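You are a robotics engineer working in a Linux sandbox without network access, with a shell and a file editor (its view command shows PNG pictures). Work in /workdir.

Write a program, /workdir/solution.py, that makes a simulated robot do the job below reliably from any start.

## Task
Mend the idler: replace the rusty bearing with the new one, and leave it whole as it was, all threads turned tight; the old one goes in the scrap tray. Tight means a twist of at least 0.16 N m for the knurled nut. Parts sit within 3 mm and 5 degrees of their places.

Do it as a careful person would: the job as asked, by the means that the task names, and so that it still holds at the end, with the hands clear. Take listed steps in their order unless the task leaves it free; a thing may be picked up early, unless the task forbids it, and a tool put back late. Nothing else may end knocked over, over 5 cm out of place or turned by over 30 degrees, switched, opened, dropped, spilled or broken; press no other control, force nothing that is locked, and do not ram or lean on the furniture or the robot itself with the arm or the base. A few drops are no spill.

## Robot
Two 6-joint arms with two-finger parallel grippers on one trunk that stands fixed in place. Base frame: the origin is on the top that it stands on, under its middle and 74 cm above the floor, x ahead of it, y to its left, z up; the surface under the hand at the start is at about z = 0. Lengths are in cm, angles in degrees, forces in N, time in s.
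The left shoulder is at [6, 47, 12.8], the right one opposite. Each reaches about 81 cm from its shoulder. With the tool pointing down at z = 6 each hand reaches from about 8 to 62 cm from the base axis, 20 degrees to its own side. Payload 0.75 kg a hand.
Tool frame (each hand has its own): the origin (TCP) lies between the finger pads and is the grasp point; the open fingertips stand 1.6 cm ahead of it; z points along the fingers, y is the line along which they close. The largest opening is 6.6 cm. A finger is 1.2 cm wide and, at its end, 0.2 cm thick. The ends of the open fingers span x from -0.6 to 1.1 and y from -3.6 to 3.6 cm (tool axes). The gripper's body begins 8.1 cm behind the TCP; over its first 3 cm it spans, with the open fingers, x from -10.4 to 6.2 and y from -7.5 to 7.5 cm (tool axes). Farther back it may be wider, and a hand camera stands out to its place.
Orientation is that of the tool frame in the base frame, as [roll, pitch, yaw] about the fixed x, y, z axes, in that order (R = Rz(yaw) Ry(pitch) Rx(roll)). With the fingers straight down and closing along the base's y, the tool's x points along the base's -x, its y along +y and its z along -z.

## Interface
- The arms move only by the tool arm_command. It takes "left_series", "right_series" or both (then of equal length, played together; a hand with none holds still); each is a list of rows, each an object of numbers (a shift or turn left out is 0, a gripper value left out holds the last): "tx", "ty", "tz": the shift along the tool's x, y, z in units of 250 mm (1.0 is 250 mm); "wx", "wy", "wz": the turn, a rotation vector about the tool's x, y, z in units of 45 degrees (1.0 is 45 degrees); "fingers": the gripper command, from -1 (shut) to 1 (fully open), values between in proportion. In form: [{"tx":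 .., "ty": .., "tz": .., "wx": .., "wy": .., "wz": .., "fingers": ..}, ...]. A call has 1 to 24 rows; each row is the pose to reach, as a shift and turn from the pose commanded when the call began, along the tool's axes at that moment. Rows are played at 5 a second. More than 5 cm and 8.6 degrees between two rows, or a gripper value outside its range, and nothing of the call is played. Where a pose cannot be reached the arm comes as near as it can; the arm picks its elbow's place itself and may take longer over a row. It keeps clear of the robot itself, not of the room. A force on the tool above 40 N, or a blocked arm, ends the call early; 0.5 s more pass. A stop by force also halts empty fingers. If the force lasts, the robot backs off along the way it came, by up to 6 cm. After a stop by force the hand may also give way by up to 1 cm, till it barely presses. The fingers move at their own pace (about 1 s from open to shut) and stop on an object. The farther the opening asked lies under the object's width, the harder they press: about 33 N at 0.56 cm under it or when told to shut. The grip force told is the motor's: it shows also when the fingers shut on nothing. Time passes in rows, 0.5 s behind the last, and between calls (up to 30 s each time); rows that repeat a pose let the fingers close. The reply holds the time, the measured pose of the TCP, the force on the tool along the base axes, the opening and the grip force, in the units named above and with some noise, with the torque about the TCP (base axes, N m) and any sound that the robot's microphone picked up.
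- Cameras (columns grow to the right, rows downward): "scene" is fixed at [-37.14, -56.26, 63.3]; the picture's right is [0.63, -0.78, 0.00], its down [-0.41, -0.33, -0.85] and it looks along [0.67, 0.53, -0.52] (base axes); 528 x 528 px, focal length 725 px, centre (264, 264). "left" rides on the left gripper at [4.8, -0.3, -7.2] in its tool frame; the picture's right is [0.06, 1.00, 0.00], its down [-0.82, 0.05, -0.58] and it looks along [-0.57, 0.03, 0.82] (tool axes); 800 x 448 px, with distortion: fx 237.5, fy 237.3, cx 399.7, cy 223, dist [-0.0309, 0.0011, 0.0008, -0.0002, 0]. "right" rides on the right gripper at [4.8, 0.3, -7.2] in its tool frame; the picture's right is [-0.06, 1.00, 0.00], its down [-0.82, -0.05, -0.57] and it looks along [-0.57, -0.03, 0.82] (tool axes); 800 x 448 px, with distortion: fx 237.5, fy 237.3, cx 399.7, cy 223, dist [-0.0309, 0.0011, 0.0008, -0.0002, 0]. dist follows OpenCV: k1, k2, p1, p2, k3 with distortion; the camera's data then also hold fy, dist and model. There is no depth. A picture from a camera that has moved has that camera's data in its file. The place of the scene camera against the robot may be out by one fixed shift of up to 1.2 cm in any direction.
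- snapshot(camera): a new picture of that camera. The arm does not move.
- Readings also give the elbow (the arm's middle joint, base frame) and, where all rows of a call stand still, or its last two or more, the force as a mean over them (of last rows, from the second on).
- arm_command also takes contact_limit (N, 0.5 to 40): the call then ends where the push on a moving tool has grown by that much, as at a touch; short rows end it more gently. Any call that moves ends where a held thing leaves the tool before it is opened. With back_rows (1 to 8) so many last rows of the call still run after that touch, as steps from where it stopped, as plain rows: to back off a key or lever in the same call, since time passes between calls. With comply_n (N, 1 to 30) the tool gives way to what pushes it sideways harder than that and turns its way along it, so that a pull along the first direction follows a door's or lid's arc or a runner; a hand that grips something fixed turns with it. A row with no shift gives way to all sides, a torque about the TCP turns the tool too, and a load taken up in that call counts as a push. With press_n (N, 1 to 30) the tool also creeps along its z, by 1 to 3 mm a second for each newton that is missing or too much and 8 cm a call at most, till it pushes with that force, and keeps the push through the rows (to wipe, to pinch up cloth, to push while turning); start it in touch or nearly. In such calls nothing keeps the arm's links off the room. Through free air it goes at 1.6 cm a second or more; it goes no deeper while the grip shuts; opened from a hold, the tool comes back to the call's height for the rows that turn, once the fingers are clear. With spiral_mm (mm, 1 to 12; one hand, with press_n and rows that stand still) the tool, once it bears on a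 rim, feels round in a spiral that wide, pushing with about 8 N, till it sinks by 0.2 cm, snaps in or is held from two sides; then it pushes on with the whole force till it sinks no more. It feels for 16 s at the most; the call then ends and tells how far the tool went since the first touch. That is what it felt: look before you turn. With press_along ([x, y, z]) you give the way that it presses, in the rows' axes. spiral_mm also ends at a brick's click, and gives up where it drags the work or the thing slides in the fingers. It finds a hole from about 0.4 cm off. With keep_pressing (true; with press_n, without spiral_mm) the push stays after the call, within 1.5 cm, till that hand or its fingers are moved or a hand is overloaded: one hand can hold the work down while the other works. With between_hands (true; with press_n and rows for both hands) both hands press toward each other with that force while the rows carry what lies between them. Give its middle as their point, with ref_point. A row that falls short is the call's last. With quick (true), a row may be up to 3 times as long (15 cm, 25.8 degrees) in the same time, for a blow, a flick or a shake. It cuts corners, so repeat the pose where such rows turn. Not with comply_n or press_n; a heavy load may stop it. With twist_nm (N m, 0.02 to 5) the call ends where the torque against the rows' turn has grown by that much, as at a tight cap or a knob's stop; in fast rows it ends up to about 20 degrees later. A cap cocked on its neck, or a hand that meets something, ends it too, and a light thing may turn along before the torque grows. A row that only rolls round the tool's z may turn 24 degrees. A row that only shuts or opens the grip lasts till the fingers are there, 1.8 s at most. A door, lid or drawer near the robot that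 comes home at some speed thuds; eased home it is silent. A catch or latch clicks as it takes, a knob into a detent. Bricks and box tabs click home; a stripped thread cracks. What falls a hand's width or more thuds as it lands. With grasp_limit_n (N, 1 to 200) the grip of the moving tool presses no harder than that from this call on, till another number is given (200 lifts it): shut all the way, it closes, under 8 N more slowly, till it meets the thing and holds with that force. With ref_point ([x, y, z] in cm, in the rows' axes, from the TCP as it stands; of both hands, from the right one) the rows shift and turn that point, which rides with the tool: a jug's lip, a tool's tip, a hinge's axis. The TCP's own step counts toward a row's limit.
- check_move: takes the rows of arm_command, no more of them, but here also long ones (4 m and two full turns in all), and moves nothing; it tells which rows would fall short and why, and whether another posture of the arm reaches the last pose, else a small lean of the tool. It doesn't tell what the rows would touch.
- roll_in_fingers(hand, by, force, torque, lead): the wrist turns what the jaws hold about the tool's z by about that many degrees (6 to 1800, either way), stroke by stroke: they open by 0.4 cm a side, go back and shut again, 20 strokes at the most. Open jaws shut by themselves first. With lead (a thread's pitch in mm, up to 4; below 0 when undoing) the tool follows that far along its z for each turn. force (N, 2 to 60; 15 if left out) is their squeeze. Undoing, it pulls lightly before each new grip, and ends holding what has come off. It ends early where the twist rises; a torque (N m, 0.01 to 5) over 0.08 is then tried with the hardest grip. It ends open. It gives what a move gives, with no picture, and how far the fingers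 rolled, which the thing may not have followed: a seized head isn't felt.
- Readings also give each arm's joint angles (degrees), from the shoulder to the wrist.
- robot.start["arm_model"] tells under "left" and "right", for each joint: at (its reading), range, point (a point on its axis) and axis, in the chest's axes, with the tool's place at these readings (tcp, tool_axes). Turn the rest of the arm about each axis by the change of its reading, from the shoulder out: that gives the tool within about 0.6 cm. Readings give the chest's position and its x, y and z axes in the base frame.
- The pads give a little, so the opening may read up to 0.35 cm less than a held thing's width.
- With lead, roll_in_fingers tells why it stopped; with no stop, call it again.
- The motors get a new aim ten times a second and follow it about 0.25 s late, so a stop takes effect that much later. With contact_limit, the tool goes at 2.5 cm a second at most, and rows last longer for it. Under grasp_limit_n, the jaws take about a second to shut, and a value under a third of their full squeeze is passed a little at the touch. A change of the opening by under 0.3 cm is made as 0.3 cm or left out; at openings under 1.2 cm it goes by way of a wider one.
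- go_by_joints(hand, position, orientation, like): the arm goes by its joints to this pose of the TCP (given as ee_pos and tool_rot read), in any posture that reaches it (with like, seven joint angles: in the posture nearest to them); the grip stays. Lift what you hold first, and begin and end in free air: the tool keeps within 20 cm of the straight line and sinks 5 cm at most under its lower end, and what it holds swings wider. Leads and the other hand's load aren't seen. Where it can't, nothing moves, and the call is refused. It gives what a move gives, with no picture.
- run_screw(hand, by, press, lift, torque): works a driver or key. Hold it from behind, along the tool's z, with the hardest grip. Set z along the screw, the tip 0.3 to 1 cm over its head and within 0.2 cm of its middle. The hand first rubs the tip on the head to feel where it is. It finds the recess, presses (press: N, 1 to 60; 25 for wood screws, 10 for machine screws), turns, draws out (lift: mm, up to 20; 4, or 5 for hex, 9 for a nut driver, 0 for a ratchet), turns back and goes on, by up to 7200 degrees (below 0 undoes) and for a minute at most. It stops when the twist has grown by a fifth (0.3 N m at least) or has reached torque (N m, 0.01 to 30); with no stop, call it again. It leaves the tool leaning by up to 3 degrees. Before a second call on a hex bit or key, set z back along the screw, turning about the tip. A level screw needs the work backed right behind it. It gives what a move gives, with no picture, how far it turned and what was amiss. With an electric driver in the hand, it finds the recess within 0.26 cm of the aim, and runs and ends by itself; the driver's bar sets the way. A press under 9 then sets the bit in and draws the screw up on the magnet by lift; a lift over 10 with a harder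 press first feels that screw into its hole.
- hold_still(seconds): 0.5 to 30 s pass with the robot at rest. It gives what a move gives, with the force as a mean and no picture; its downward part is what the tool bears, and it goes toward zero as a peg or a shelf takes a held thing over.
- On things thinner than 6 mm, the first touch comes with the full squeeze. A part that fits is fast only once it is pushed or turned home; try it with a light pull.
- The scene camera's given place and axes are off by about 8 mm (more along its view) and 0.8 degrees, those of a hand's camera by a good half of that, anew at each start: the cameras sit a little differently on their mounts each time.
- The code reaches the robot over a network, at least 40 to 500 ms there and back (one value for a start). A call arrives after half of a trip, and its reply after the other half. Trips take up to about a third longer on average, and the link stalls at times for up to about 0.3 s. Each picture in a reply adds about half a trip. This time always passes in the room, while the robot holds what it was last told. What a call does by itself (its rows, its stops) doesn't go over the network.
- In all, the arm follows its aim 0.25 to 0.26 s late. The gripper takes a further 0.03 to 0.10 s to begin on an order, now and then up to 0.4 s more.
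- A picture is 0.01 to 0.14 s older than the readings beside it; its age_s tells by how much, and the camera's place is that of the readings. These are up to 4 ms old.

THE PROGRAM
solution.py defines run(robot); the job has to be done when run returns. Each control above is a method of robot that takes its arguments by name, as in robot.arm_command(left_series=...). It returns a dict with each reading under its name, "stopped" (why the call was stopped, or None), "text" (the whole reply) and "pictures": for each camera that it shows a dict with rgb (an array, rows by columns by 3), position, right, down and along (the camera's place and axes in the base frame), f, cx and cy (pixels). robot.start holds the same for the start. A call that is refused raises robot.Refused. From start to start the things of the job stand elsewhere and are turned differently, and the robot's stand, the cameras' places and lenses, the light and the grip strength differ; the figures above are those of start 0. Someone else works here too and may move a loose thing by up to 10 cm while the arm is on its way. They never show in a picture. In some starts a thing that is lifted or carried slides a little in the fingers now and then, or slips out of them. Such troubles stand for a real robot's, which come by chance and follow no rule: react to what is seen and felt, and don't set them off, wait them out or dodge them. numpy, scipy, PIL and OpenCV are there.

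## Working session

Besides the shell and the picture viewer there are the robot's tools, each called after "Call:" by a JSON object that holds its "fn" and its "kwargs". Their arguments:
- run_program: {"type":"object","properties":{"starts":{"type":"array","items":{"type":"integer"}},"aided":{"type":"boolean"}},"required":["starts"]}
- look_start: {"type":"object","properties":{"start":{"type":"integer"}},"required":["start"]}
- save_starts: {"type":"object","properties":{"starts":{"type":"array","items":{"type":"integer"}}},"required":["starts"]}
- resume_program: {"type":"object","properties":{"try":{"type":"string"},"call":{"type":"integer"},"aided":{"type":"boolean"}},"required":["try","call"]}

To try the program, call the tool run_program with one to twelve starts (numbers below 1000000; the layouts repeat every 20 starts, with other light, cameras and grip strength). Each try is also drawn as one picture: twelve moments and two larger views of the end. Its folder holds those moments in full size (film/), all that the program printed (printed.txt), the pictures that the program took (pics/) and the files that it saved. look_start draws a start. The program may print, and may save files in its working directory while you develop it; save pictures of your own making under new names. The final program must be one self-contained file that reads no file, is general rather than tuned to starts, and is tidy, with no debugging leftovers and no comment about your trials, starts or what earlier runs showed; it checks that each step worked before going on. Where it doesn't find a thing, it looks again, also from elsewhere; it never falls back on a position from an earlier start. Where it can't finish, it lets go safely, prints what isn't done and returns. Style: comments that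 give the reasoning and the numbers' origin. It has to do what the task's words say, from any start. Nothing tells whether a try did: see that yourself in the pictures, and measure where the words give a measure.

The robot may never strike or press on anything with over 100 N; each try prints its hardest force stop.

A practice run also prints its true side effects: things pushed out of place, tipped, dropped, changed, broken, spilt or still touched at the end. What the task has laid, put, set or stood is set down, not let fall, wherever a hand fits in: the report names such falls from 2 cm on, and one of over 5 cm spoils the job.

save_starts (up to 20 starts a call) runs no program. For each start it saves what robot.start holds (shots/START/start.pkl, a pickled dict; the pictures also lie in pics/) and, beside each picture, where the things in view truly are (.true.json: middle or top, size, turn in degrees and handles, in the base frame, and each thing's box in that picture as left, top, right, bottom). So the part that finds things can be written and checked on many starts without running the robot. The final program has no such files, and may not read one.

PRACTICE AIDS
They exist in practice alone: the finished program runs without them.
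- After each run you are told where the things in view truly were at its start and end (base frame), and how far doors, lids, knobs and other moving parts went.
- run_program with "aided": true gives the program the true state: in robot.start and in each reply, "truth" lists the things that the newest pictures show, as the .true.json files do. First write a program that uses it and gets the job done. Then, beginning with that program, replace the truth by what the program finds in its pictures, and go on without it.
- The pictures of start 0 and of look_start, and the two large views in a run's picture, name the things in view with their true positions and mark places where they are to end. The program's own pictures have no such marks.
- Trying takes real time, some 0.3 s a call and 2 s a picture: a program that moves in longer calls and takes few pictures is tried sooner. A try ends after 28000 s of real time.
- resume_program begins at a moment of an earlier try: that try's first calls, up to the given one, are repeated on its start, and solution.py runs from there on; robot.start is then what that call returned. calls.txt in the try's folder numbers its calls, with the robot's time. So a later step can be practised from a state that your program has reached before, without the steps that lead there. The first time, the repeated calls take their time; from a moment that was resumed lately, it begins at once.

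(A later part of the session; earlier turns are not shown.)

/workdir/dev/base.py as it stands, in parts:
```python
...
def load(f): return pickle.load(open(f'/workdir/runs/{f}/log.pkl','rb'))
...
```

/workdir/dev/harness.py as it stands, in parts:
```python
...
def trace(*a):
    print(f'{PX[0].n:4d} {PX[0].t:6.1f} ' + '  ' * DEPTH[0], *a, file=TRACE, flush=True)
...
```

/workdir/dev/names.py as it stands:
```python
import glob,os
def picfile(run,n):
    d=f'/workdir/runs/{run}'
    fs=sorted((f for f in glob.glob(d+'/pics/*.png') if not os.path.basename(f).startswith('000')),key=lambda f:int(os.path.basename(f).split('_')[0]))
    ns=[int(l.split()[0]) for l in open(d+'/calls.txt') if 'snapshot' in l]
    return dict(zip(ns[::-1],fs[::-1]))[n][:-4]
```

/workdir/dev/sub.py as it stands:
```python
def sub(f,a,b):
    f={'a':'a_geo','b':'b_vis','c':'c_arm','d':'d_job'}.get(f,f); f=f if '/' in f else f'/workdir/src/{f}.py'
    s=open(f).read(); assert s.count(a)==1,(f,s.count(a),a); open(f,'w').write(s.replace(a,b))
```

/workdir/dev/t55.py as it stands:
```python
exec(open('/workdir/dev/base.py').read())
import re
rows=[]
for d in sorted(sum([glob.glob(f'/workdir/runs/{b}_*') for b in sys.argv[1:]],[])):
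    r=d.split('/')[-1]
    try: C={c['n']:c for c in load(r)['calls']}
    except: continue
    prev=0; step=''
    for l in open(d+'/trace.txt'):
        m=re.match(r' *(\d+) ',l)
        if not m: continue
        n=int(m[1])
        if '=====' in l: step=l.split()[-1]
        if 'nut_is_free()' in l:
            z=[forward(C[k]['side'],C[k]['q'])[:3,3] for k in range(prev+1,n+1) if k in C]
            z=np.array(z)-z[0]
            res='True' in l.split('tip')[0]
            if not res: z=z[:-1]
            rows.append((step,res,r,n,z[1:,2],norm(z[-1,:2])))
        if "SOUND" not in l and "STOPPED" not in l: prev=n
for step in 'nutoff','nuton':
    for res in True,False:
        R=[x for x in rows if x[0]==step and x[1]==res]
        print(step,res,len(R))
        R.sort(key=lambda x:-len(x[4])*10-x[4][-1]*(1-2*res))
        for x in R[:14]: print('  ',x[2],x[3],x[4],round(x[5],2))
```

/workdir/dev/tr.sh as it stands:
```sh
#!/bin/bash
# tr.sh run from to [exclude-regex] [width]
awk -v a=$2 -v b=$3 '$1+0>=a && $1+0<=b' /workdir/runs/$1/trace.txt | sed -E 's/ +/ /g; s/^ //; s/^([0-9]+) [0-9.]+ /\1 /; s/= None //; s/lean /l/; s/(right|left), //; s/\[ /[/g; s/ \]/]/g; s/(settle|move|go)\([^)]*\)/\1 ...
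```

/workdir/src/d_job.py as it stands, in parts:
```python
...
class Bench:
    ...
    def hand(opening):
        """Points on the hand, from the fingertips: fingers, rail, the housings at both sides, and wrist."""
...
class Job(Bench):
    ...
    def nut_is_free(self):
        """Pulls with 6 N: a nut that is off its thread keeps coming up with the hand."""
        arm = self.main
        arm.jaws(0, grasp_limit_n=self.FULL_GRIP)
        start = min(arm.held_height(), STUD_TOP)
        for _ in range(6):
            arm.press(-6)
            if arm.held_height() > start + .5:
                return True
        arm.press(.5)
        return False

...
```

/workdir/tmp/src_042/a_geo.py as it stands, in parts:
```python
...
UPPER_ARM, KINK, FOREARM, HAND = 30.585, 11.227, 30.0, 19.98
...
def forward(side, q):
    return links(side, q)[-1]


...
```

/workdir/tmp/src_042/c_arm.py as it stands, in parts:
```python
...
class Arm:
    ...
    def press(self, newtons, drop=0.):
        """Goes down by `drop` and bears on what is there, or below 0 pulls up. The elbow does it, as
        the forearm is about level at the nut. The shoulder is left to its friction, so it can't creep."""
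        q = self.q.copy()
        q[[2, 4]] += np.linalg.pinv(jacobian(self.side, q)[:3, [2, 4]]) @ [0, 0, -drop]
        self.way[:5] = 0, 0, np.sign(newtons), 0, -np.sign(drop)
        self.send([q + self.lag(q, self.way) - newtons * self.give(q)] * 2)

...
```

```bash
cd /workdir && grep -h -B2 "nut_is_free" runs/038_*/trace.txt | head -8 | cut -c1-120; sed -i 's/            z=np.array(z)-z\[0\]/            if len(z)<2: print("skip",r,l[:60]); continue\n            z=np.array(z)-z[0]/' dev/t55.py;  python3 dev/t55.py 038 039 040 041 042 043 | tail -70
```

```text
  84  203.0       . tip [ 0.23  0.23 11.31] lean 0.8 q5 -166 open 2.50 Mz 0.01 part [ 0.01 -0.04 10.74]/0.4 F [ -3.97  -
  85  204.3       . tip [ 0.24  0.23 11.31] lean 0.9 q5 -166 open 2.50 Mz 0.00 part [ 0.02 -0.04 10.74]/0.4 F [ 4.7 12.4
  85  204.3  nut_is_free() = False tip [ 0.24  0.23 11.31] lean 0.9 q5 -166 open 2.50 Mz 0.00 part [ 0.02 -0.04 10.74]/0
--
  94  224.1       . tip [ 0.36  0.54 11.92] lean 0.8 q5 -166 open 2.50 Mz 0.00 part [ 0.12  0.24 11.27]/0.5 F [-2.2 -3.9
  95  225.3       . tip [ 0.44  0.8  12.17] lean 1.2 q5 -166 open 2.50 Mz -0.01 part [ 0.19  0.51 11.52]/0.9 F [-2.1 -4.
  95  225.3  nut_is_free() = True tip [ 0.44  0.8  12.17] lean 1.2 q5 -166 open 2.50 Mz -0.01 part [ 0.19  0.51 11.52]/0
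--
skip 038_start130  467  889.6  nut_is_free() = False tip [ 0.24 -0.23 11.48] l
skip 038_start132   87  179.6  nut_is_free() = False tip [ 0.13 -0.37 11.28] l
skip 038_start132   98  198.3  nut_is_free() = True tip [ 0.37 -0.96 12.14] le
skip 038_start132  429  710.2  nut_is_free() = False tip [ 0.21 -0.21 11.38] l
skip 038_start133  101  214.0  nut_is_free() = False tip [-0.02 -0.48 11.48] l
skip 038_start133  108  229.4  nut_is_free() = True tip [ 0.03 -0.68 11.98] le
skip 038_start134   85  180.7  nut_is_free() = False tip [ 0.02 -0.36 11.24] l
skip 038_start134   99  202.9  nut_is_free() = False tip [ 0.03 -0.34 11.52] l
skip 038_start134  114  226.4  nut_is_free() = False tip [ 0.03 -0.41 11.42] l
skip 038_start134  125  245.5  nut_is_free() = True tip [-0.01 -0.94 11.96] le
skip 038_start134  420  748.3  nut_is_free() = False tip [ 0.15 -0.25 11.34] l
skip 038_start136   86  179.9  nut_is_free() = False tip [ 0.12  0.28 11.23] l
skip 038_start136   96  198.5  nut_is_free() = True tip [ 0.21  0.68 11.97] le
skip 038_start136  451  784.9  nut_is_free() = False tip [ 0.01  0.31 11.26] l
skip 038_start137   86  193.8  nut_is_free() = False tip [-0.01 -0.32 11.24] l
skip 038_start137  101  219.1  nut_is_free() = False tip [-0.   -0.32 11.35] l
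skip 038_start137  110  237.0  nut_is_free() = True tip [ 0.2  -1.01 12.13] le
skip 038_start137  461  855.6  nut_is_free() = False tip [ 0.14 -0.32 11.06] l
skip 038_start145  106  210.4  nut_is_free() = False tip [ 0.09 -0.36 11.66] l
skip 038_start145  116  229.1  nut_is_free() = True tip [ 0.11 -0.42 12.39] le
skip 038_start145  483  839.8  nut_is_free() = False tip [ 0.24 -0.2  11.43] l
skip 038_start165  108  232.7  nut_is_free() = False tip [ 0.11 -0.35 11.35] l
skip 038_start165  120  256.1  nut_is_free() = True tip [ 0.13 -0.39 12.27] le
skip 038_start165  452  875.9  nut_is_free() = False tip [ 0.19 -0.28 11.68] l
nutoff True 36
   041_start139 124 [0.02 0.04 0.1  0.41 0.65] 0.5
   041_start147 100 [0.09 0.12 0.14 0.42 0.72] 0.62
   041_start151 122 [0.08 0.09 0.48 0.66] 0.6
   041_start140 125 [0.07 0.18 0.38 0.71] 0.48
   043_start159 106 [0.07 0.17 0.45 0.76] 0.52
   041_start124 105 [0.04 0.14 0.4  0.81] 0.61
   042_start152 101 [0.12 0.35 0.56] 0.42
   042_start205 135 [0.05 0.38 0.56] 0.34
   042_start156 113 [0.13 0.33 0.6 ] 0.36
   041_start155 106 [0.15 0.42 0.65] 0.41
   043_start170 101 [0.13 0.4  0.66] 0.43
   042_start154 99 [0.16 0.44 0.7 ] 0.63
   042_start148 97 [0.16 0.47 0.72] 0.58
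   042_start150 106 [0.08 0.4  0.72] 0.51
nutoff False 59
   043_start169 106 [0.07 0.1  0.12 0.15 0.29 0.47] 0.43
   042_start205 124 [-0.01 -0.01 -0.01 -0.    0.11  0.23] 0.19
   041_start140 110 [0.18 0.18 0.18 0.18 0.18 0.18] 0.04
   041_start149 109 [0.04 0.05 0.06 0.14 0.15 0.15] 0.03
   041_start139 110 [0.12 0.12 0.12 0.12 0.12 0.12] 0.04
   043_start171 142 [0.1  0.1  0.1  0.1  0.11 0.11] 0.09
   042_start156 103 [0.06 0.11 0.11 0.11 0.11 0.11] 0.02
   041_start151 108 [0.07 0.07 0.08 0.09 0.09 0.1 ] 0.13
   043_start168 157 [0.07 0.09 0.1  0.1  0.1  0.1 ] 0.07
   043_start160 121 [0.01 0.1  0.1  0.1  0.1  0.1 ] 0.03
   043_start171 170 [0.09 0.09 0.09 0.09 0.09 0.09] 0.03
   043_start168 142 [-0.   -0.    0.02  0.06  0.07  0.07] 0.05
   042_start205 105 [0.02 0.02 0.07 0.06 0.06 0.06] 0.09
   043_start171 156 [0.04 0.04 0.05 0.05 0.05 0.05] 0.04
nuton True 0
nuton False 35
   042_start144 435 [0.01 0.02 0.03 0.03 0.03 0.03] 0.02
   041_start124 440 [ 0.   -0.    0.01  0.02  0.03  0.03] 0.03
   043_start171 524 [0.02 0.02 0.02 0.02 0.02 0.02] 0.0
   041_start149 471 [0.01 0.01 0.01 0.01 0.02 0.02] 0.0
   042_start143 450 [0.02 0.02 0.02 0.02 0.02 0.02] 0.01
   043_start169 501 [0.02 0.02 0.02 0.02 0.02 0.02] 0.01
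   041_start133 450 [0.01 0.01 0.01 0.01 0.01 0.01] 0.0
   043_start160 494 [0.01 0.01 0.01 0.01 0.01 0.01] 0.01
   041_start153 421 [0.01 0.01 0.01 0.01 0.01 0.01] 0.0
   042_start154 412 [0.01 0.01 0.01 0.01 0.01 0.01] 0.01
   041_start142 453 [0.01 0.01 0.01 0.01 0.01 0.01] 0.01
   041_start139 481 [0.01 0.01 0.01 0.01 0.01 0.01] 0.01
   042_start141 505 [-0.   -0.    0.01  0.01  0.01  0.01] 0.01
   043_start163 443 [0.01 0.01 0.01 0.01 0.01 0.01] 0.01
```

```bash
cd /workdir && python3 - <<'E'
exec(open('/workdir/dev/sub.py').read())
sub('d','''        """Pulls with 6 N: a nut that is off its thread keeps coming up with the hand."""''','''        """Pulls with up to 9 N, well short of lifting the idler. A nut that is off its
        thread keeps coming up with the hand; one that holds gives by 0.2 at most."""''')
sub('d','''        for _ in range(6):
            arm.press(-6)
''','''        for newtons in np.linspace(6, 9, 8):
            arm.press(-newtons)
''')
E
dev/tr.sh 043_start171 36 200 'sighted|regrip|spin_nut|move|go tip|TRUE|height_on' 120 | head -70
```

```text
36 < approach = pic tip [-0.05 0.04 12.88] l0.4 q5 1 open 3.89 Mz 0.05 
36 settle tip [-0.05 0.04 12.88] l0.4 q5 1 open 3.89 Mz 0.05 
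47 settle tip [0.11 0.09 10.57] l0.3 q5 1 open 3.89 Mz -0.01 
48 grip(nut, [23.7 6.41 10.1]/0.0, 200) = True tip [-0.08 -0.01 10.58] l0.4 q5 1 open 2.55 Mz 0.04 part [-0.07 -0.03 10.
48 < grip_on_shaft tip [-0.08 -0.01 10.58] l0.4 q5 1 open 2.55 Mz 0.04 part [-0.07 -0.03 10.1]/0.4 
49 roll(-50, 3) = -49.44 tip [-0.08 -0.02 10.6] l0.1 q5 -48 open 2.55 Mz -0.05 part [-0.06 -0.02 10.12]/0.3 
52 settle tip [-0.31 0.1 10.74] l0.4 q5 -49 open 4.48 Mz -0.03 
53 roll(214.63) = 214.38 tip [0.31 -0.22 10.72] l0.3 q5 166 open 4.48 Mz 0.00 
55 settle tip [0.14 -0.3 10.71] l0.8 q5 166 open 4.48 Mz 0.03 
56 grip(nut, [23.67 6.43 10.11]/0.0, 18) = True tip [0.18 -0.28 10.71] l0.8 q5 166 open 2.63 Mz -0.07 part [-0.04 -0.03 
57 roll(-332, 20) = -331.53 tip [0.04 -0.38 10.8] l0.8 q5 -165 open 2.63 Mz -0.10 part [-0.03 -0.06 10.2]/0.9 
58 settle tip [0.05 -0.41 10.76] l0.8 q5 -166 open 4.51 Mz -0.04 
59 roll(331.79) = 331.36 tip [0.16 -0.36 10.75] l0.9 q5 166 open 4.51 Mz 0.00 
60 settle tip [0.15 -0.33 10.75] l1.0 q5 166 open 4.51 Mz 0.00 
61 grip(nut, [23.66 6.4 10.19]/0.0, 18) = True tip [0.18 -0.31 10.75] l1.0 q5 166 open 2.55 Mz 0.02 part [-0.05 -0.04 10
62 roll(-332, 20) = -331.82 tip [0.04 -0.37 10.92] l0.8 q5 -166 open 2.52 Mz -0.08 part [-0.04 -0.02 10.36]/0.8 
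63 settle tip [-0.01 -0.39 10.92] l0.9 q5 -166 open 4.51 Mz -0.04 
64 roll(332.05) = 331.93 tip [0.11 -0.33 10.87] l1.1 q5 166 open 4.51 Mz 0.00 
66 settle tip [0.28 -0.29 10.86] l0.7 q5 166 open 4.51 Mz 0.05 
67 grip(nut, [23.64 6.43 10.31]/0.0, 18) = True tip [0.23 -0.29 10.86] l0.6 q5 166 open 2.52 Mz 0.08 part [-0.01 -0.01 1
68 roll(-332, 20) = -331.51 tip [0.08 -0.38 10.93] l0.6 q5 -166 open 2.52 Mz -0.05 part [0.01 -0.02 10.38]/0.5 
69 settle tip [0.14 -0.34 10.94] l0.4 q5 -166 open 4.51 Mz 0.01 
70 roll(332.04) = 331.79 tip [0.32 -0.23 10.94] l0.3 q5 166 open 4.51 Mz 0.05 
71 settle tip [0.27 -0.27 10.95] l0.3 q5 166 open 4.51 Mz 0.05 
72 grip(nut, [23.68 6.46 10.44]/0.0, 18) = True tip [0.13 -0.32 10.97] l0.5 q5 166 open 2.59 Mz 0.03 part [-0.08 -0.07 1
73 roll(-332, 20) = -331.91 tip [0.02 -0.43 11.02] l0.7 q5 -166 open 2.52 Mz -0.09 part [-0.04 -0.11 10.49]/0.7 
74 settle tip [0.07 -0.41 11.02] l0.7 q5 -166 open 4.51 Mz -0.01 
75 roll(331.79) = 331.69 tip [0.3 -0.29 11.02] l0.6 q5 166 open 4.51 Mz 0.01 
77 settle tip [0.3 -0.3 11.02] l0.8 q5 166 open 4.51 Mz -0.03 
78 grip(nut, [23.64 6.45 10.54]/0.0, 18) = True tip [0.21 -0.33 11.01] l0.9 q5 166 open 2.59 Mz 0.01 part [-0.04 -0.03 1
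79 roll(-332, 20) = -331.70 tip [0.05 -0.44 11.06] l1.0 q5 -166 open 2.52 Mz -0.05 part [-0.02 -0.06 10.59]/0.8 
80 settle tip [0.02 -0.43 11.03] l1.1 q5 -166 open 4.51 Mz -0.02 
81 roll(332.07) = 331.87 tip [0.14 -0.32 11.03] l1.1 q5 166 open 4.51 Mz 0.04 
86 settle tip [0.24 -0.24 11.33] l1.1 q5 166 open 4.51 Mz 0.02 
87 grip(nut, [23.62 6.43 10.66]/0.0, 18) = True tip [0.18 -0.25 11.33] l1.0 q5 165 open 2.59 Mz 0.00 part [-0.03 -0.02 1
88 roll(-332, 20) = -331.00 tip [0.08 -0.33 11.42] l0.9 q5 -166 open 2.52 Mz -0.06 part [0.03 -0.04 10.74]/0.4 
96 nut_is_free() = False tip [0.08 -0.34 11.41] l1.1 q5 -166 open 2.48 Mz -0.10 part [0.02 -0.04 10.73]/0.6 
98 settle tip [0.08 -0.45 11.45] l0.7 q5 -166 open 4.48 Mz 0.03 
99 roll(332.28) = 332.01 tip [0.27 -0.41 11.43] l0.7 q5 166 open 4.48 Mz 0.03 
102 settle tip [0.25 -0.29 11.48] l0.6 q5 166 open 4.48 Mz 0.01 
103 grip(nut, [23.62 6.43 10.75]/0.0, 18) = True tip [0.12 -0.2 11.46] l0.8 q5 166 open 2.59 Mz 0.05 part [-0.03 -0.03 1
104 roll(-332, 20) = -331.53 tip [0.03 -0.19 11.51] l1.2 q5 -165 open 2.52 Mz -0.02 part [-0.02 0.04 10.8]/1.0 
112 nut_is_free() = False tip [0.02 -0.18 11.52] l1.2 q5 -166 open 2.48 Mz 0.00 part [-0.04 0.04 10.81]/1.1 
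114 settle tip [0.17 -0.29 11.39] l0.2 q5 -167 open 4.48 Mz -0.06 
115 roll(332.62) = 332.29 tip [0.29 -0.23 11.29] l0.2 q5 166 open 4.48 Mz 0.04 
116 settle tip [0.3 -0.23 11.27] l0.2 q5 166 open 4.48 Mz 0.04 
117 grip(nut, [23.61 6.43 10.81]/0.0, 18) = True tip [0.24 -0.27 11.27] l0.3 q5 166 open 2.59 Mz 0.02 part [0.01 0.01 10
118 roll(-332, 20) = -332.06 tip [0.09 -0.34 11.27] l0.2 q5 -166 open 2.59 Mz 0.00 part [0.02 0.02 10.81]/0.2 
126 nut_is_free() = False tip [0.07 -0.41 11.27] l0.4 q5 -166 open 2.55 Mz 0.04 part [-0. -0.06 10.8]/0.6 
129 settle tip [0.16 -0.33 11.33] l0.4 q5 -167 open 4.48 Mz -0.01 
130 roll(332.56) = 332.32 tip [0.39 -0.24 11.42] l0.7 q5 166 open 4.48 Mz 0.01 
132 settle tip [0.17 -0.3 11.41] l0.8 q5 166 open 4.48 Mz -0.04 
133 grip(nut, [23.61 6.43 10.79]/0.0, 18) = True tip [0.14 -0.26 11.4] l0.8 q5 166 open 2.63 Mz -0.06 part [-0.05 -0.04 
134 roll(-332, 20) = -331.90 tip [0.03 -0.28 11.42] l0.7 q5 -166 open 2.63 Mz -0.05 part [-0.03 -0. 10.81]/0.5 
142 nut_is_free() = False tip [0.04 -0.29 11.39] l1.0 q5 -166 open 2.59 Mz -0.11 part [-0.02 -0.01 10.78]/0.8 
143 settle tip [0.09 -0.27 11.39] l1.0 q5 -166 open 4.48 Mz 0.00 
144 roll(332.25) = 331.74 tip [0.33 -0.07 11.29] l0.7 q5 165 open 4.48 Mz 0.03 
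146 settle tip [0.28 -0.24 11.44] l0.7 q5 165 open 4.48 Mz -0.06 
147 grip(nut, [23.61 6.44 10.8]/0.0, 18) = True tip [0.35 -0.44 11.67] l1.1 q5 165 open 2.63 Mz 0.00 part [-0.01 -0.01 1
148 roll(-332, 20) = -330.45 tip [0.08 -0.54 11.68] l1.0 q5 -166 open 2.52 Mz -0.03 part [-0.01 0.02 10.81]/0.2 
156 nut_is_free() = False tip [0.1 -0.54 11.65] l1.0 q5 -166 open 2.48 Mz -0.07 part [-0. 0.02 10.79]/0.1 
157 settle tip [0.07 -0.44 11.53] l0.8 q5 -166 open 4.48 Mz -0.02 
158 roll(332.22) = 331.86 tip [0.27 -0.35 11.48] l0.8 q5 166 open 4.48 Mz 0.00 
160 settle tip [0.27 -0.32 11.46] l0.7 q5 165 open 4.48 Mz -0.06 
161 grip(nut, [23.61 6.44 10.82]/0.0, 18) = True tip [0.27 -0.32 11.46] l0.7 q5 165 open 2.52 Mz -0.03 part [0. 0. 10.82
162 roll(-332, 20) = -331.12 tip [0.12 -0.41 11.47] l0.9 q5 -166 open 2.52 Mz -0.05 part [0.05 0.01 10.82]/0.2 
170 nut_is_free() = False tip [0.04 -0.39 11.47] l0.8 q5 -167 open 2.48 Mz -0.06 part [-0.04 0.02 10.82]/0.1 
171 settle tip [0.04 -0.28 11.36] l0.7 q5 -166 open 4.48 Mz -0.01 
172 roll(332.42) = 331.96 tip [0.25 -0.16 11.31] l0.6 q5 166 open 4.48 Mz 0.00 
174 settle tip [0.15 -0.22 11.31] l0.8 q5 166 open 4.48 Mz 0.01 
```

```bash
cd /workdir && grep "=====" runs/043_start166/trace.txt; dev/tr.sh 043_start166 215 345 'sighted|move|go tip|settle|spot\(|free_place' 140 | head -70
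```

```text
   0    0.0  ===== survey
  32   84.2  ===== nutoff
 122  282.0  ===== stackoff
 181  379.4  ===== scrap
 342  743.7  ===== newon
 419  904.4  ===== stackon
 478  996.0  ===== nuton
 589 1230.8  ===== rest
215 TRUE rusty bearing [23.3, 1.7, 7.3] 0 0
217 TRUE rusty bearing [23.3, 1.7, 7.9] 0 0
219 TRUE rusty bearing [23.4, 1.7, 8.5] 0 0
221 TRUE rusty bearing [23.3, 1.7, 9.1] 0 0
223 TRUE rusty bearing [23.4, 1.7, 9.6] 0 0
225 TRUE rusty bearing [23.5, 1.5, 10.5] 0 0
227 TRUE rusty bearing [23.5, 1.6, 11.4] 0 0
229 TRUE rusty bearing [23.6, 1.6, 12.1] 0 0
229 < slide = 11.53 tip [0.18 0.07 11.61] l0.3 q5 -3 open 2.88 Mz 0.04 part [0.27 -0.16 11.53]/0.3 
232 TRUE rusty bearing [8.7, 10.9, 3.0] 1 0
232 measure_held(left) = True tip [-14.52 9.51 2.55] l0.5 q5 -2 open 2.88 Mz 0.07 part [-14.51 9.29 2.53]/0.9 held [-0.22 -0. 0.02]/0.5
240 lower([8.98 11.22 -1.48]/0.5) = True tip [-14.38 9.53 0.08] l0.1 q5 -2 open 2.88 Mz 0.00 part [-14.36 9.32 0.06]/0.4 
244 TRUE rusty bearing [8.9, 10.9, 0.6] 0 0
244 refit() = ([9.08 10.89 0.13]/0.0,0.81) 
244 < lay tip [-14.38 9.47 3.51] l0.1 q5 -1 open 3.87 Mz -0.05 
250 < search = [9.02 10.65 0.4]/0.4 tip [-14.2 4.01 15.56] l6.3 q5 0 open 5.01 Mz 0.03 
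254 < examine = [8.98 10.69 0.23]/0.0 tip [-12.79 8.37 5.38] l13.5 q5 -51 open 5.01 Mz 0.02 
257 TRUE rusty bearing [10.0, 17.6, 0.6] 0 0
257 refit() = ([8.98 10.69 0.23]/0.0,0.00) 
259 < grasp = False tip [-14.57 9.29 9.38] l3.7 q5 1 open 4.41 Mz 0.01 
259 < pick tip [-14.57 9.29 9.38] l3.7 q5 1 open 4.41 Mz 0.01 
262 < search = [10.4 17.37 0.33]/1.2 tip [-14.04 3.64 16.07] l6.8 q5 0 open 5.01 Mz -0.03 
262 < pick tip [-14.04 3.64 16.07] l6.8 q5 0 open 5.01 Mz -0.03 
267 < search = [10.33 17.68 0.36]/5.1 tip [-12.81 18.04 15.31] l0.6 q5 -0 open 4.98 Mz -0.02 
272 < examine = [10.27 17.6 0.1]/0.1 tip [-14.07 17.66 4.83] l10.2 q5 -61 open 4.98 Mz -0.02 
275 refit() = ([10.36 17.55 0.1]/0.1,0.83) 
277 refit() = ([10.38 17.58 0.12]/0.1,0.79) 
282 refit() = ([10.35 17.57 0.1]/0.2,0.68) 
283 grip(rusty bearing, [10.35 17.57 0.1]/0.2, 200) = True tip [-13.06 16.02 0.34] l0.1 q5 42 open 2.85 Mz -0.05 part [-13.08 16. 0.1]/0.2 
285 TRUE rusty bearing [10.1, 17.7, 2.5] 0 0
285 measure_held(left) = True tip [-13.11 16.1 2.25] l0.4 q5 42 open 2.85 Mz -0.06 part [-13.15 16.03 1.87]/0.7 held [-0.09 0.01 0.38]/0.3
285 < grasp = True tip [-13.11 16.1 2.25] l0.4 q5 42 open 2.85 Mz -0.06 part [-13.15 16.03 1.87]/0.7 
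285 < pick tip [-13.11 16.1 2.25] l0.4 q5 42 open 2.85 Mz -0.06 part [-13.15 16.03 1.87]/0.7 
287 TRUE rusty bearing [8.9, 10.9, 3.1] 0 0
287 measure_held(left) = True tip [-14.34 9.35 2.89] l0.6 q5 -2 open 2.85 Mz 0.02 part [-14.35 9.39 2.69]/0.6 held [0.04 -0.02 0.2]/0.5
294 lower([9.02 10.96 -1.3]/0.5) = True tip [-14.42 9.42 0.34] l0.5 q5 -2 open 2.85 Mz 0.09 part [-14.44 9.46 0.14]/0.1 
298 TRUE rusty bearing [8.7, 11.1, 0.6] 0 0
298 refit() = ([8.91 11.03 0.18]/0.0,0.81) 
298 < lay tip [-14.52 9.61 3.78] l0.2 q5 -1 open 3.84 Mz -0.06 
304 < search = [8.83 10.78 0.4]/1.5 tip [-14.29 4.09 15.98] l6.8 q5 0 open 5.01 Mz 0.02 
308 < examine = [8.75 10.88 0.2]/0.0 tip [-12.87 8.69 5.48] l13.8 q5 -52 open 5.01 Mz 0.06 
311 refit() = ([8.68 10.9 0.31]/0.0,0.78) 
315 refit() = ([8.69 10.9 0.27]/0.0,0.74) 
321 refit() = ([8.68 10.85 0.26]/0.1,0.72) 
322 grip(rusty bearing, [8.68 10.85 0.26]/0.1, 200) = True tip [-14.75 9.44 0.63] l4.5 q5 1 open 2.79 Mz -0.02 part [-14.75 9.36 0.26]/0.3 
324 TRUE rusty bearing [8.7, 11.0, 2.5] 0 0
324 measure_held(right) = True tip [-14.76 9.42 2.55] l4.5 q5 1 open 2.79 Mz 0.00 part [-14.77 9.4 2.14]/0.7 held [0.05 0.01 0.41]/4.1
324 < grasp = True tip [-14.76 9.42 2.55] l4.5 q5 1 open 2.79 Mz 0.00 part [-14.77 9.4 2.14]/0.7 
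324 < pick tip [-14.76 9.42 2.55] l4.5 q5 1 open 2.79 Mz 0.00 part [-14.77 9.4 2.14]/0.7 
327 TRUE rusty bearing [30.0, -23.8, 3.7] 1 0
327 measure_held(right) = True tip [6.25 -25.55 3.5] l3.9 q5 50 open 2.79 Mz -0.04 part [6.29 -25.55 3.01]/1.0 held [-0.01 -0.01 0.49]/4.8
335 lower([29.7 -23.89 -0.62]/4.8) = True tip [6.3 -25.27 0.76] l4.9 q5 51 open 2.79 Mz -0.02 part [6.35 -25.27 0.28]/0.2 
339 TRUE rusty bearing [30.0, -23.5, 1.0] 0 0
339 refit() = ([29.73 -23.85 0.38]/0.1,0.74) 
339 < lay tip [6.29 -25.36 4.19] l4.9 q5 51 open 3.87 Mz 0.00 
341 spot_slab() = ([29.75 -23.9 0.]/0.0,0.92) 
342 ===== newon
345 < search = [34.65 37.66 1.04]/4.1 tip [9.47 37.71 15.34] l0.2 q5 -0 open 5.04 Mz 0.01 
```

```bash
cd /workdir && for r in 171 168 160; do echo == $r; dev/tr.sh 043_start$r 70 205 'sighted|regrip|spin_nut|move|go tip|settle|roll' 125 | grep -E "TRUE|nut_is_free|grip" | head -32; done; python3 - <<'E'
exec(open('/workdir/dev/base.py').read())
for c in load('043_start171')['calls']:
    if 104<=c['n']<=186 and c['part']=='nut': print(c['n'],c['q'][1:3],(c['qc']-c['q'])[1:3],np.array(c['F']),forward(c['side'],c['q'])[2,3].round(2))
E
```

```text
== 171
71 TRUE knurled nut [23.7, 5.9, 11.2] 0 -114.0
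72 grip(nut, [23.68 6.46 10.44]/0.0, 18) = True tip [0.13 -0.32 10.97] l0.5 q5 166 open 2.59 Mz 0.03 part [-0.08 -0.07 10.44]
76 TRUE knurled nut [23.7, 5.9, 11.3] 0 -150.0
78 grip(nut, [23.64 6.45 10.54]/0.0, 18) = True tip [0.21 -0.33 11.01] l0.9 q5 166 open 2.59 Mz 0.01 part [-0.04 -0.03 10.55]
82 TRUE knurled nut [23.7, 5.9, 11.4] 0 174.0
87 grip(nut, [23.62 6.43 10.66]/0.0, 18) = True tip [0.18 -0.25 11.33] l1.0 q5 165 open 2.59 Mz 0.00 part [-0.03 -0.02 10.66]
96 nut_is_free() = False tip [0.08 -0.34 11.41] l1.1 q5 -166 open 2.48 Mz -0.10 part [0.02 -0.04 10.73]/0.6 
100 TRUE knurled nut [23.7, 5.9, 11.6] 0 137.0
103 grip(nut, [23.62 6.43 10.75]/0.0, 18) = True tip [0.12 -0.2 11.46] l0.8 q5 166 open 2.59 Mz 0.05 part [-0.03 -0.03 10.75]
112 nut_is_free() = False tip [0.02 -0.18 11.52] l1.2 q5 -166 open 2.48 Mz 0.00 part [-0.04 0.04 10.81]/1.1 
116 TRUE knurled nut [23.7, 5.9, 11.6] 0 102.0
117 grip(nut, [23.61 6.43 10.81]/0.0, 18) = True tip [0.24 -0.27 11.27] l0.3 q5 166 open 2.59 Mz 0.02 part [0.01 0.01 10.81]/
126 nut_is_free() = False tip [0.07 -0.41 11.27] l0.4 q5 -166 open 2.55 Mz 0.04 part [-0. -0.06 10.8]/0.6 
131 TRUE knurled nut [23.8, 5.9, 11.6] 0 74.0
133 grip(nut, [23.61 6.43 10.79]/0.0, 18) = True tip [0.14 -0.26 11.4] l0.8 q5 166 open 2.63 Mz -0.06 part [-0.05 -0.04 10.8]
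142 nut_is_free() = False tip [0.04 -0.29 11.39] l1.0 q5 -166 open 2.59 Mz -0.11 part [-0.02 -0.01 10.78]/0.8 
145 TRUE knurled nut [23.7, 5.9, 11.6] 0 44.0
147 grip(nut, [23.61 6.44 10.8]/0.0, 18) = True tip [0.35 -0.44 11.67] l1.1 q5 165 open 2.63 Mz 0.00 part [-0.01 -0.01 10.8]/
156 nut_is_free() = False tip [0.1 -0.54 11.65] l1.0 q5 -166 open 2.48 Mz -0.07 part [-0. 0.02 10.79]/0.1 
159 TRUE knurled nut [23.7, 5.9, 11.6] 0 23.0
161 grip(nut, [23.61 6.44 10.82]/0.0, 18) = True tip [0.27 -0.32 11.46] l0.7 q5 165 open 2.52 Mz -0.03 part [0. 0. 10.82]/0.2
170 nut_is_free() = False tip [0.04 -0.39 11.47] l0.8 q5 -167 open 2.48 Mz -0.06 part [-0.04 0.02 10.82]/0.1 
173 TRUE knurled nut [23.7, 5.9, 11.6] 0 -5.0
175 grip(nut, [23.59 6.44 10.84]/0.0, 18) = True tip [0.15 -0.19 11.23] l0.7 q5 166 open 2.59 Mz 0.02 part [-0. -0. 10.84]/0.
184 nut_is_free() = False tip [0.1 -0.39 11.23] l1.1 q5 -166 open 2.48 Mz -0.06 part [0.05 -0.16 10.84]/0.8 
188 TRUE knurled nut [23.7, 5.9, 11.6] 0 -42.0
191 grip(nut, [23.59 6.45 10.8]/0.0, 18) = True tip [0.19 -0.2 11.51] l0.8 q5 166 open 2.59 Mz 0.03 part [0.01 0.01 10.8]/0.6
195 nut_is_free() = True tip [0.14 -0.79 12.19] l1.7 q5 -166 open 2.52 Mz -0.03 part [0.08 -0.54 11.48]/2.0 
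199 TRUE knurled nut [35.4, 18.6, 3.3] 1 137.0
199 TRUE bush board [24.4, 32.4, -27.4] 0 0
199 TRUE load washer [19.3, 34.8, -26.7] 0 0
== 168
71 TRUE knurled nut [23.5, 17.2, 11.2] 0 180.0
74 grip(nut, [24.18 17.92 10.44]/0.0, 18) = True tip [0.32 -0.29 11.12] l0.5 q5 165 open 2.56 Mz 0.01 part [0.02 0.02 10.44]/
78 TRUE knurled nut [23.5, 17.2, 11.3] 0 144.0
82 grip(nut, [24.18 17.91 10.55]/0.0, 18) = True tip [0.24 -0.17 11.11] l0.4 q5 165 open 2.58 Mz -0.04 part [0.03 0.03 10.55]
87 TRUE knurled nut [23.5, 17.2, 11.4] 0 108.0
89 grip(nut, [24.18 17.9 10.67]/0.0, 18) = True tip [0.27 -0.2 11.26] l0.5 q5 166 open 2.59 Mz 0.06 part [0.04 0.04 10.67]/0.
98 nut_is_free() = False tip [0.17 -0.32 11.36] l0.3 q5 -168 open 2.50 Mz -0.06 part [0.06 -0. 10.77]/0.5 
101 TRUE knurled nut [23.5, 17.2, 11.6] 0 78.0
103 grip(nut, [24.19 17.9 10.78]/0.0, 18) = True tip [0.35 -0.35 11.34] l0.5 q5 166 open 2.61 Mz -0.02 part [-0.01 -0.01 10.7
112 nut_is_free() = False tip [0.16 -0.44 11.35] l0.6 q5 -168 open 2.56 Mz -0.06 part [-0.01 0.03 10.79]/0.1 
115 TRUE knurled nut [23.5, 17.2, 11.6] 0 50.0
117 grip(nut, [24.18 17.91 10.82]/0.0, 18) = True tip [0.21 -0.14 11.39] l0.2 q5 165 open 2.61 Mz 0.00 part [0.03 0.03 10.82]
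126 nut_is_free() = False tip [0.08 -0.27 11.39] l0.4 q5 -168 open 2.56 Mz -0.09 part [0. -0.03 10.82]/0.2 
131 TRUE knurled nut [23.5, 17.2, 11.6] 0 26.0
133 grip(nut, [24.16 17.91 10.84]/0.0, 18) = True tip [0.23 -0.25 11.44] l0.2 q5 166 open 2.50 Mz 0.00 part [-0.01 -0.01 10.8
142 nut_is_free() = False tip [0.15 -0.32 11.45] l0.5 q5 -168 open 2.48 Mz -0.11 part [0.03 0. 10.86]/0.5 
146 TRUE knurled nut [23.5, 17.2, 11.6] 0 1.0
148 grip(nut, [24.16 17.89 10.84]/0.0, 18) = True tip [0.22 -0.19 11.43] l0.2 q5 165 open 2.59 Mz -0.03 part [0.01 0.02 10.84
157 nut_is_free() = False tip [0.07 -0.2 11.43] l0.1 q5 -167 open 2.55 Mz -0.06 part [-0.03 0.07 10.83]/0.2 
161 TRUE knurled nut [23.5, 17.2, 11.6] 0 -27.0
162 grip(nut, [24.15 17.9 10.84]/0.0, 18) = True tip [0.23 -0.25 11.44] l0.5 q5 166 open 2.62 Mz 0.01 part [-0.01 -0.01 10.84
171 nut_is_free() = False tip [0.13 -0.32 11.44] l0.9 q5 -168 open 2.58 Mz -0.04 part [0.02 -0. 10.84]/0.6 
174 TRUE knurled nut [23.5, 17.2, 11.6] 0 -51.0
177 grip(nut, [24.17 17.9 10.82]/0.0, 18) = True tip [0.32 -0.28 11.37] l1.1 q5 165 open 2.53 Mz -0.05 part [0.01 0.01 10.82]
182 nut_is_free() = True tip [0.44 -1.03 12.14] l2.3 q5 -167 open 2.48 Mz -0.03 part [0.31 -0.64 11.58]/1.4 
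186 TRUE knurled nut [7.2, 12.3, 3.3] 1 105.0
197 TRUE knurled nut [7.2, 12.4, 0.8] 0 105.0
== 160
70 TRUE knurled nut [22.1, -7.5, 11.2] 0 163.0
71 grip(nut, [22.85 -7.8 10.46]/0.0, 18) = True tip [0.07 0.35 10.93] l1.0 q5 166 open 2.59 Mz 0.01 part [0.01 -0. 10.46]/0.6
75 TRUE knurled nut [22.1, -7.5, 11.3] 0 128.0
85 grip(nut, [22.84 -7.81 10.56]/0.0, 18) = True tip [0.05 0.34 11.19] l0.7 q5 166 open 2.58 Mz -0.09 part [0. -0. 10.56]/0.6
89 TRUE knurled nut [22.1, -7.5, 11.4] 0 92.0
94 grip(nut, [22.84 -7.81 10.68]/0.0, 18) = True tip [0.06 0.52 11.24] l0.6 q5 165 open 2.56 Mz -0.04 part [-0.01 0. 10.68]/0
103 nut_is_free() = False tip [0.36 0.44 11.22] l0.5 q5 -166 open 2.47 Mz -0.04 part [0.05 0.03 10.66]/0.7 
108 TRUE knurled nut [22.1, -7.5, 11.5] 0 52.0
112 grip(nut, [22.85 -7.83 10.8]/0.0, 18) = True tip [0.04 0.34 11.46] l0.4 q5 165 open 2.57 Mz -0.02 part [-0.01 0. 10.8]/0.
121 nut_is_free() = False tip [0.22 0.23 11.51] l0.5 q5 -166 open 2.48 Mz -0.01 part [0.01 -0.04 10.86]/0.2 
124 TRUE knurled nut [22.2, -7.6, 11.6] 0 19.0
126 grip(nut, [22.85 -7.81 10.86]/0.0, 18) = True tip [0.04 0.26 11.32] l0.5 q5 166 open 2.59 Mz 0.03 part [-0.01 0. 10.86]/0
135 nut_is_free() = False tip [0.21 0.21 11.35] l0.4 q5 -166 open 2.56 Mz -0.01 part [0.06 0. 10.89]/0.5 
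138 TRUE knurled nut [22.2, -7.5, 11.6] 0 -9.0
141 grip(nut, [22.84 -7.83 10.87]/0.0, 18) = True tip [0.11 0.42 11.44] l0.4 q5 166 open 2.62 Mz -0.01 part [0.05 -0.01 10.87
145 nut_is_free() = True tip [0.59 0.94 12.41] l1.8 q5 -166 open 2.59 Mz 0.00 part [0.33 0.62 11.82]/1.6 
149 TRUE knurled nut [6.3, -13.8, 3.4] 0 163.0
161 TRUE knurled nut [6.4, -13.8, 0.8] 0 163.0
169 grip(pulley, [22.87 -7.83 3.9]/0.0, 200) = True tip [0.02 -0.04 8.18] l0.2 q5 -43 open 3.28 Mz 0.00 part [0.01 0. 3.9]/0.
169 < grip_on_shaft tip [0.02 -0.04 8.18] l0.2 q5 -43 open 3.28 Mz 0.00 part [0.01 0. 3.9]/0.1 
171 TRUE step pulley [22.2, -7.6, 6.8] 0 0
171 TRUE end washer [22.1, -7.6, 10.2] 0 0
171 TRUE flanged bush [22.2, -7.5, 8.8] 0 0
173 TRUE step pulley [22.1, -7.5, 7.7] 0 0
173 TRUE end washer [22.1, -7.5, 11.1] 0 0
173 TRUE flanged bush [22.1, -7.5, 9.7] 0 0
175 TRUE step pulley [22.1, -7.5, 9.0] 0 0
175 TRUE end washer [22.1, -7.5, 12.5] 0 0
175 TRUE flanged bush [22.1, -7.5, 11.0] 0 0
177 TRUE step pulley [22.2, -7.5, 10.3] 1 0
177 TRUE end washer [22.1, -7.5, 13.8] 1 0
177 TRUE flanged bush [22.2, -7.4, 12.3] 1 0
104 [18.2  84.13] [-0.25 -0.31] [-1.2  2.5  8.8] 13.09
105 [18.23 84.09] [-0.27 -0.27] [ 2.21 -3.85 12.05] 13.09
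106 [18.23 84.07] [-1.73 -1.28] [-0.1  1.  -2. ] 13.1
107 [18.22 84.08] [-1.73 -1.3 ] [-3.1  7.4 -5.8] 13.1
108 [18.23 84.06] [-1.74 -1.28] [-2.7  6.8 -4.6] 13.11
109 [18.23 84.06] [-1.73 -1.3 ] [-3.2  7.1 -3.8] 13.11
110 [18.23 84.06] [-1.73 -1.3 ] [-2.98  7.95 -4.87] 13.11
111 [18.16 84.16] [-1.67 -1.4 ] [-2.62  6.89 -4.93] 13.11
112 [18.16 84.19] [-1.1   0.09] [ 4.3 -9.8  5.7] 13.1
118 [18.14 84.66] [-1.08 -0.38] [-0.4  1.7 -0.7] 12.86
119 [18.14 84.66] [-1.08 -0.38] [ 0.57 -1.02  0.26] 12.86
120 [18.11 84.69] [-1.7  -1.33] [-1.5  2.8 -3.5] 12.87
121 [18.11 84.69] [-1.73 -1.3 ] [-1.1  4.9 -5. ] 12.87
122 [18.11 84.69] [-1.73 -1.3 ] [-1.8   5.17 -4.65] 12.87
123 [18.11 84.69] [-1.73 -1.3 ] [-1.75  4.94 -4.63] 12.87
124 [18.11 84.69] [-1.73 -1.3 ] [-1.79  4.84 -4.74] 12.87
125 [18.11 84.69] [-1.73 -1.3 ] [-1.7   4.68 -4.49] 12.87
126 [17.97 84.93] [-0.97 -0.12] [ 2.2 -7.7  4.9] 12.86
134 [17.5  85.34] [-2.15 -0.42] [ 3.4 -6.8  0. ] 13.02
135 [17.51 85.33] [-2.16 -0.41] [  5.46 -11.01  -0.14] 13.02
136 [17.48 85.19] [-1.69 -1.16] [-1.   3.1 -2.6] 13.12
137 [17.48 85.17] [-1.73 -1.29] [-4.2 10.5 -6.3] 13.12
138 [17.48 85.17] [-1.72 -1.3 ] [-4.3  9.9 -7.4] 13.12
139 [17.48 85.17] [-1.72 -1.3 ] [-4.35 10.4  -6.76] 13.12
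140 [17.48 85.16] [-1.72 -1.29] [-4.44 10.71 -6.83] 13.13
141 [17.49 85.15] [-1.74 -1.29] [-3.5  8.2 -6.6] 13.13
142 [17.48 85.41] [-1.09 -0.15] [ 4.8 -8.9  3.8] 13.0
148 [17.49 84.88] [-1.09 -0.65] [-0.8  2.9  0.2] 13.26
149 [17.49 84.88] [-1.09 -0.65] [-2.08  5.52 -0.07] 13.26
150 [17.46 84.85] [-1.7  -1.28] [-1.2  2.7 -1.5] 13.3
151 [17.46 84.85] [-1.73 -1.31] [-2.7  6.4 -0.9] 13.3
152 [17.47 84.81] [-1.74 -1.27] [-2.79  5.52 -1.68] 13.31
153 [17.47 84.81] [-1.73 -1.31] [-3.6  5.9 -1.2] 13.31
154 [17.47 84.81] [-1.73 -1.31] [-3.09  5.5  -1.82] 13.31
155 [17.47 84.81] [-1.73 -1.31] [-2.87  5.25 -1.53] 13.31
156 [17.52 84.87] [-1.14  0.05] [  5.  -13.3   8.7] 13.24
162 [17.47 85.3 ] [-1.09 -0.19] [ 3.1 -6.5  3.7] 13.06
163 [17.52 85.21] [-1.14 -0.11] [ 3.18 -7.18  3.54] 13.06
164 [17.45 85.16] [-1.65 -1.25] [-1.3  3.5 -1.9] 13.15
165 [17.45 85.16] [-1.72 -1.31] [-3.4  8.4 -6. ] 13.15
166 [17.45 85.16] [-1.72 -1.31] [-3.45  7.85 -5.64] 13.15
167 [17.45 85.16] [-1.72 -1.31] [-3.17  7.95 -5.56] 13.15
168 [17.45 85.16] [-1.72 -1.31] [-3.39  8.   -5.43] 13.15
169 [17.45 85.16] [-1.72 -1.31] [-3.14  7.9  -5.91] 13.15
170 [17.44 85.34] [-1.09 -0.06] [  4.4 -12.8   8.8] 13.06
176 [17.4  85.74] [-1.05 -0.46] [ 2.3 -5.7  0.4] 12.89
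177 [17.4  85.74] [-1.05 -0.47] [ 1.64 -5.12  0.19] 12.89
178 [17.44 85.61] [-1.76 -1.17] [-1.2  3.7 -4.3] 12.94
179 [17.44 85.61] [-1.73 -1.31] [-3.9  7.9 -7.2] 12.94
180 [17.44 85.61] [-1.73 -1.31] [-4.48  7.91 -6.67] 12.94
181 [17.44 85.61] [-1.73 -1.31] [-3.76  8.22 -6.36] 12.94
182 [17.44 85.61] [-1.73 -1.31] [-4.03  7.98 -6.52] 12.94
183 [17.44 85.61] [-1.73 -1.31] [-3.93  8.33 -6.62] 12.94
184 [17.42 85.84] [-1.08 -0.11] [ 3.7 -9.4  6.5] 12.83
```

```bash
cd /workdir && python3 - <<'E'
exec(open('/workdir/dev/base.py').read())
import re
for d in sorted(glob.glob('/workdir/runs/04[1-3]_*')):
    r=d.split('/')[-1]; C=load(r)['calls']
    side=[c['side'] for c in C if c['part']=='nut'][0]; C=[c for c in C if c['side']==side]
    e=[(b['qc']-b['q'])[2] for a,b in zip(C,C[1:]) if b['part'] is None and b['way'][2]==-1 and -6<b['q'][2]-a['q'][2]<-.2 and 60<b['q'][2]<110]
    s=[(b['qc']-b['q'])[1]+1.4+1.6*np.sin(np.radians(b['q'][1]+KINK)) for a,b in zip(C,C[1:]) if b['part'] is None and b['way'][1]==-1 and -9<b['q'][1]-a['q'][1]<-.2]
    n=open(d+'/trace.txt').read().count('nut_is_free() = False')
    print(r,n,len(e),np.percentile(e or [0],[10,50,90]),np.percentile(s,[10,50,90]))
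for r,a,b in ('171',191,197),('168',177,184),('169',98,107):
  print(r)
  for c in load('043_start'+r)['calls']:
    if a<=c['n']<=b and c['part']=='nut': print(c['n'],c['q'][1:3],(c['qc']-c['q'])[1:3],np.array(c['F']),forward(c['side'],c['q'])[2,3].round(2))
E
```

```text
041_start124 2 15 [-0.98 -0.73 -0.4 ] [-0.23  0.02  0.13]
041_start133 2 14 [-1.43 -0.84 -0.57] [-0.24  0.04  0.23]
041_start138 2 19 [-1.42 -0.77 -0.45] [-0.45 -0.12  0.1 ]
041_start139 3 18 [-0.95 -0.74 -0.49] [-0.37 -0.12  0.15]
041_start140 3 18 [-1.07 -0.85 -0.6 ] [-0.2  -0.05  0.09]
041_start142 3 18 [-1.1  -0.8  -0.37] [-0.25 -0.04  0.12]
041_start147 2 6 [-1.04 -0.76 -0.57] [-0.48 -0.24  0.09]
041_start149 3 14 [-1.18 -0.92 -0.72] [-0.22 -0.02  0.09]
041_start151 4 17 [-0.96 -0.69 -0.38] [-0.36 -0.14  0.05]
041_start153 2 17 [-1.27 -0.69 -0.31] [-0.23  0.01  0.25]
041_start155 2 15 [-1.1  -0.88 -0.58] [-0.03  0.19  0.37]
041_start185 2 3 [-0.76 -0.61 -0.53] [-0.07  0.34  0.9 ]
042_start141 2 11 [-1.1  -0.81 -0.53] [-0.18 -0.02  0.15]
042_start143 2 15 [-1.05 -0.8  -0.42] [-0.32 -0.11  0.1 ]
042_start144 3 13 [-1.   -0.69 -0.43] [-0.35 -0.    0.17]
042_start146 2 16 [-1.13 -0.91 -0.59] [-0.49 -0.28 -0.02]
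042_start148 2 13 [-1.18 -0.96 -0.66] [-0.17  0.07  0.27]
042_start150 2 22 [-1.05 -0.75 -0.34] [-0.06  0.11  0.26]
042_start152 2 16 [-0.96 -0.58 -0.45] [-0.07  0.13  0.35]
042_start154 2 4 [-1.17 -0.83 -0.27] [-0.21 -0.04  0.1 ]
042_start156 3 14 [-1.01 -0.81 -0.13] [-0.27 -0.12  0.07]
042_start157 2 9 [-0.98 -0.79 -0.47] [-0.18  0.06  0.16]
042_start158 2 15 [-1.11 -0.88 -0.32] [-0.4  -0.01  0.25]
042_start205 3 3 [-0.64 -0.45 -0.42] [-0.18  0.29  0.71]
043_start159 2 16 [-1.21 -0.67 -0.19] [-0.51 -0.26  0.19]
043_start160 4 16 [-1.11 -0.74 -0.52] [-0.22 -0.07  0.17]
043_start161 2 15 [-1.24 -0.79 -0.5 ] [-0.17  0.03  0.22]
043_start162 1 5 [-0.89 -0.81 -0.46] [-0.32 -0.15  0.13]
043_start163 2 20 [-1.11 -0.74 -0.49] [-0.32 -0.07  0.19]
043_start164 2 13 [-1.1  -0.74 -0.43] [-0.25 -0.05  0.19]
043_start166 2 18 [-0.96 -0.57 -0.19] [-0.43 -0.28 -0.09]
043_start167 2 5 [-1.14 -0.97 -0.43] [-0.43 -0.18  0.05]
043_start168 7 11 [-1.05 -0.85 -0.63] [-0.3   0.01  0.22]
043_start169 3 17 [-1.03 -0.74 -0.51] [-0.3  -0.06  0.1 ]
043_start170 2 17 [-1.12 -0.73 -0.55] [-0.13  0.1   0.2 ]
043_start171 8 19 [-0.89 -0.68 -0.51] [-0.29 -0.11  0.03]
171
192 [18.15 84.18] [-0.33 -0.26] [ 1.  -2.4  3.6] 13.11
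193 [18.22 84.07] [-0.4  -0.15] [-1.05  2.62  2.18] 13.11
194 [18.16 83.43] [-1.68 -0.67] [-1.3  2.8 -5.3] 13.49
195 [18.11 82.98] [-1.68 -0.85] [-2.   2.6 -5.1] 13.78
196 [18.07 81.91] [-2.41 -0.9 ] [-0.4 -1.3 -7.1] 14.36
197 [10.79 92.98] [-2.24 -0.13] [  8.8 -10.3  -0.8] 14.06
168
178 [ -0.38 109.61] [-0.7  -0.33] [ 1.2 -4.9  4.8] 13.01
179 [ -0.37 109.6 ] [-0.71 -0.32] [ 0.69 -2.23  2.51] 13.01
180 [ -0.29 109.31] [-1.43 -0.99] [-5.8 10.9 -8.2] 13.11
181 [ -0.35 108.72] [-1.3  -0.69] [-3.8  5.  -4.7] 13.44
182 [ -0.38 108.11] [-1.33 -0.68] [-1.9  4.8 -7. ] 13.77
183 [ -0.77 107.19] [-1.74 -1.01] [-1.5  1.1 -8.1] 14.47
184 [ -1.27 107.77] [-0.06 -0.97] [-1.4 12.3 -5.1] 14.46
169
98 [  4.1  103.68] [-1.84 -0.26] [  8.8 -11.8   1. ] 13.23
99 [  4.06 103.69] [-1.8  -0.26] [  8.78 -13.28   0.93] 13.25
100 [  4.03 103.61] [-1.42 -1.22] [-3.7  6.3 -7.6] 13.32
101 [  4.04 103.54] [-1.47 -1.22] [-4.3  7.  -9.7] 13.35
102 [  4.04 103.51] [-1.46 -1.26] [-5.1  7.3 -7.6] 13.37
103 [  4.06 103.43] [-1.48 -1.21] [-5.2  7.7 -8.2] 13.4
104 [  4.06 103.17] [-1.46 -1.04] [-2.3  4.  -6.6] 13.54
105 [  4.02 102.89] [-1.42 -1.02] [-2.6  4.2 -7.1] 13.72
106 [  4.12 103.11] [-1.03 -0.1 ] [ 5.9 -6.7  4.2] 13.54
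```

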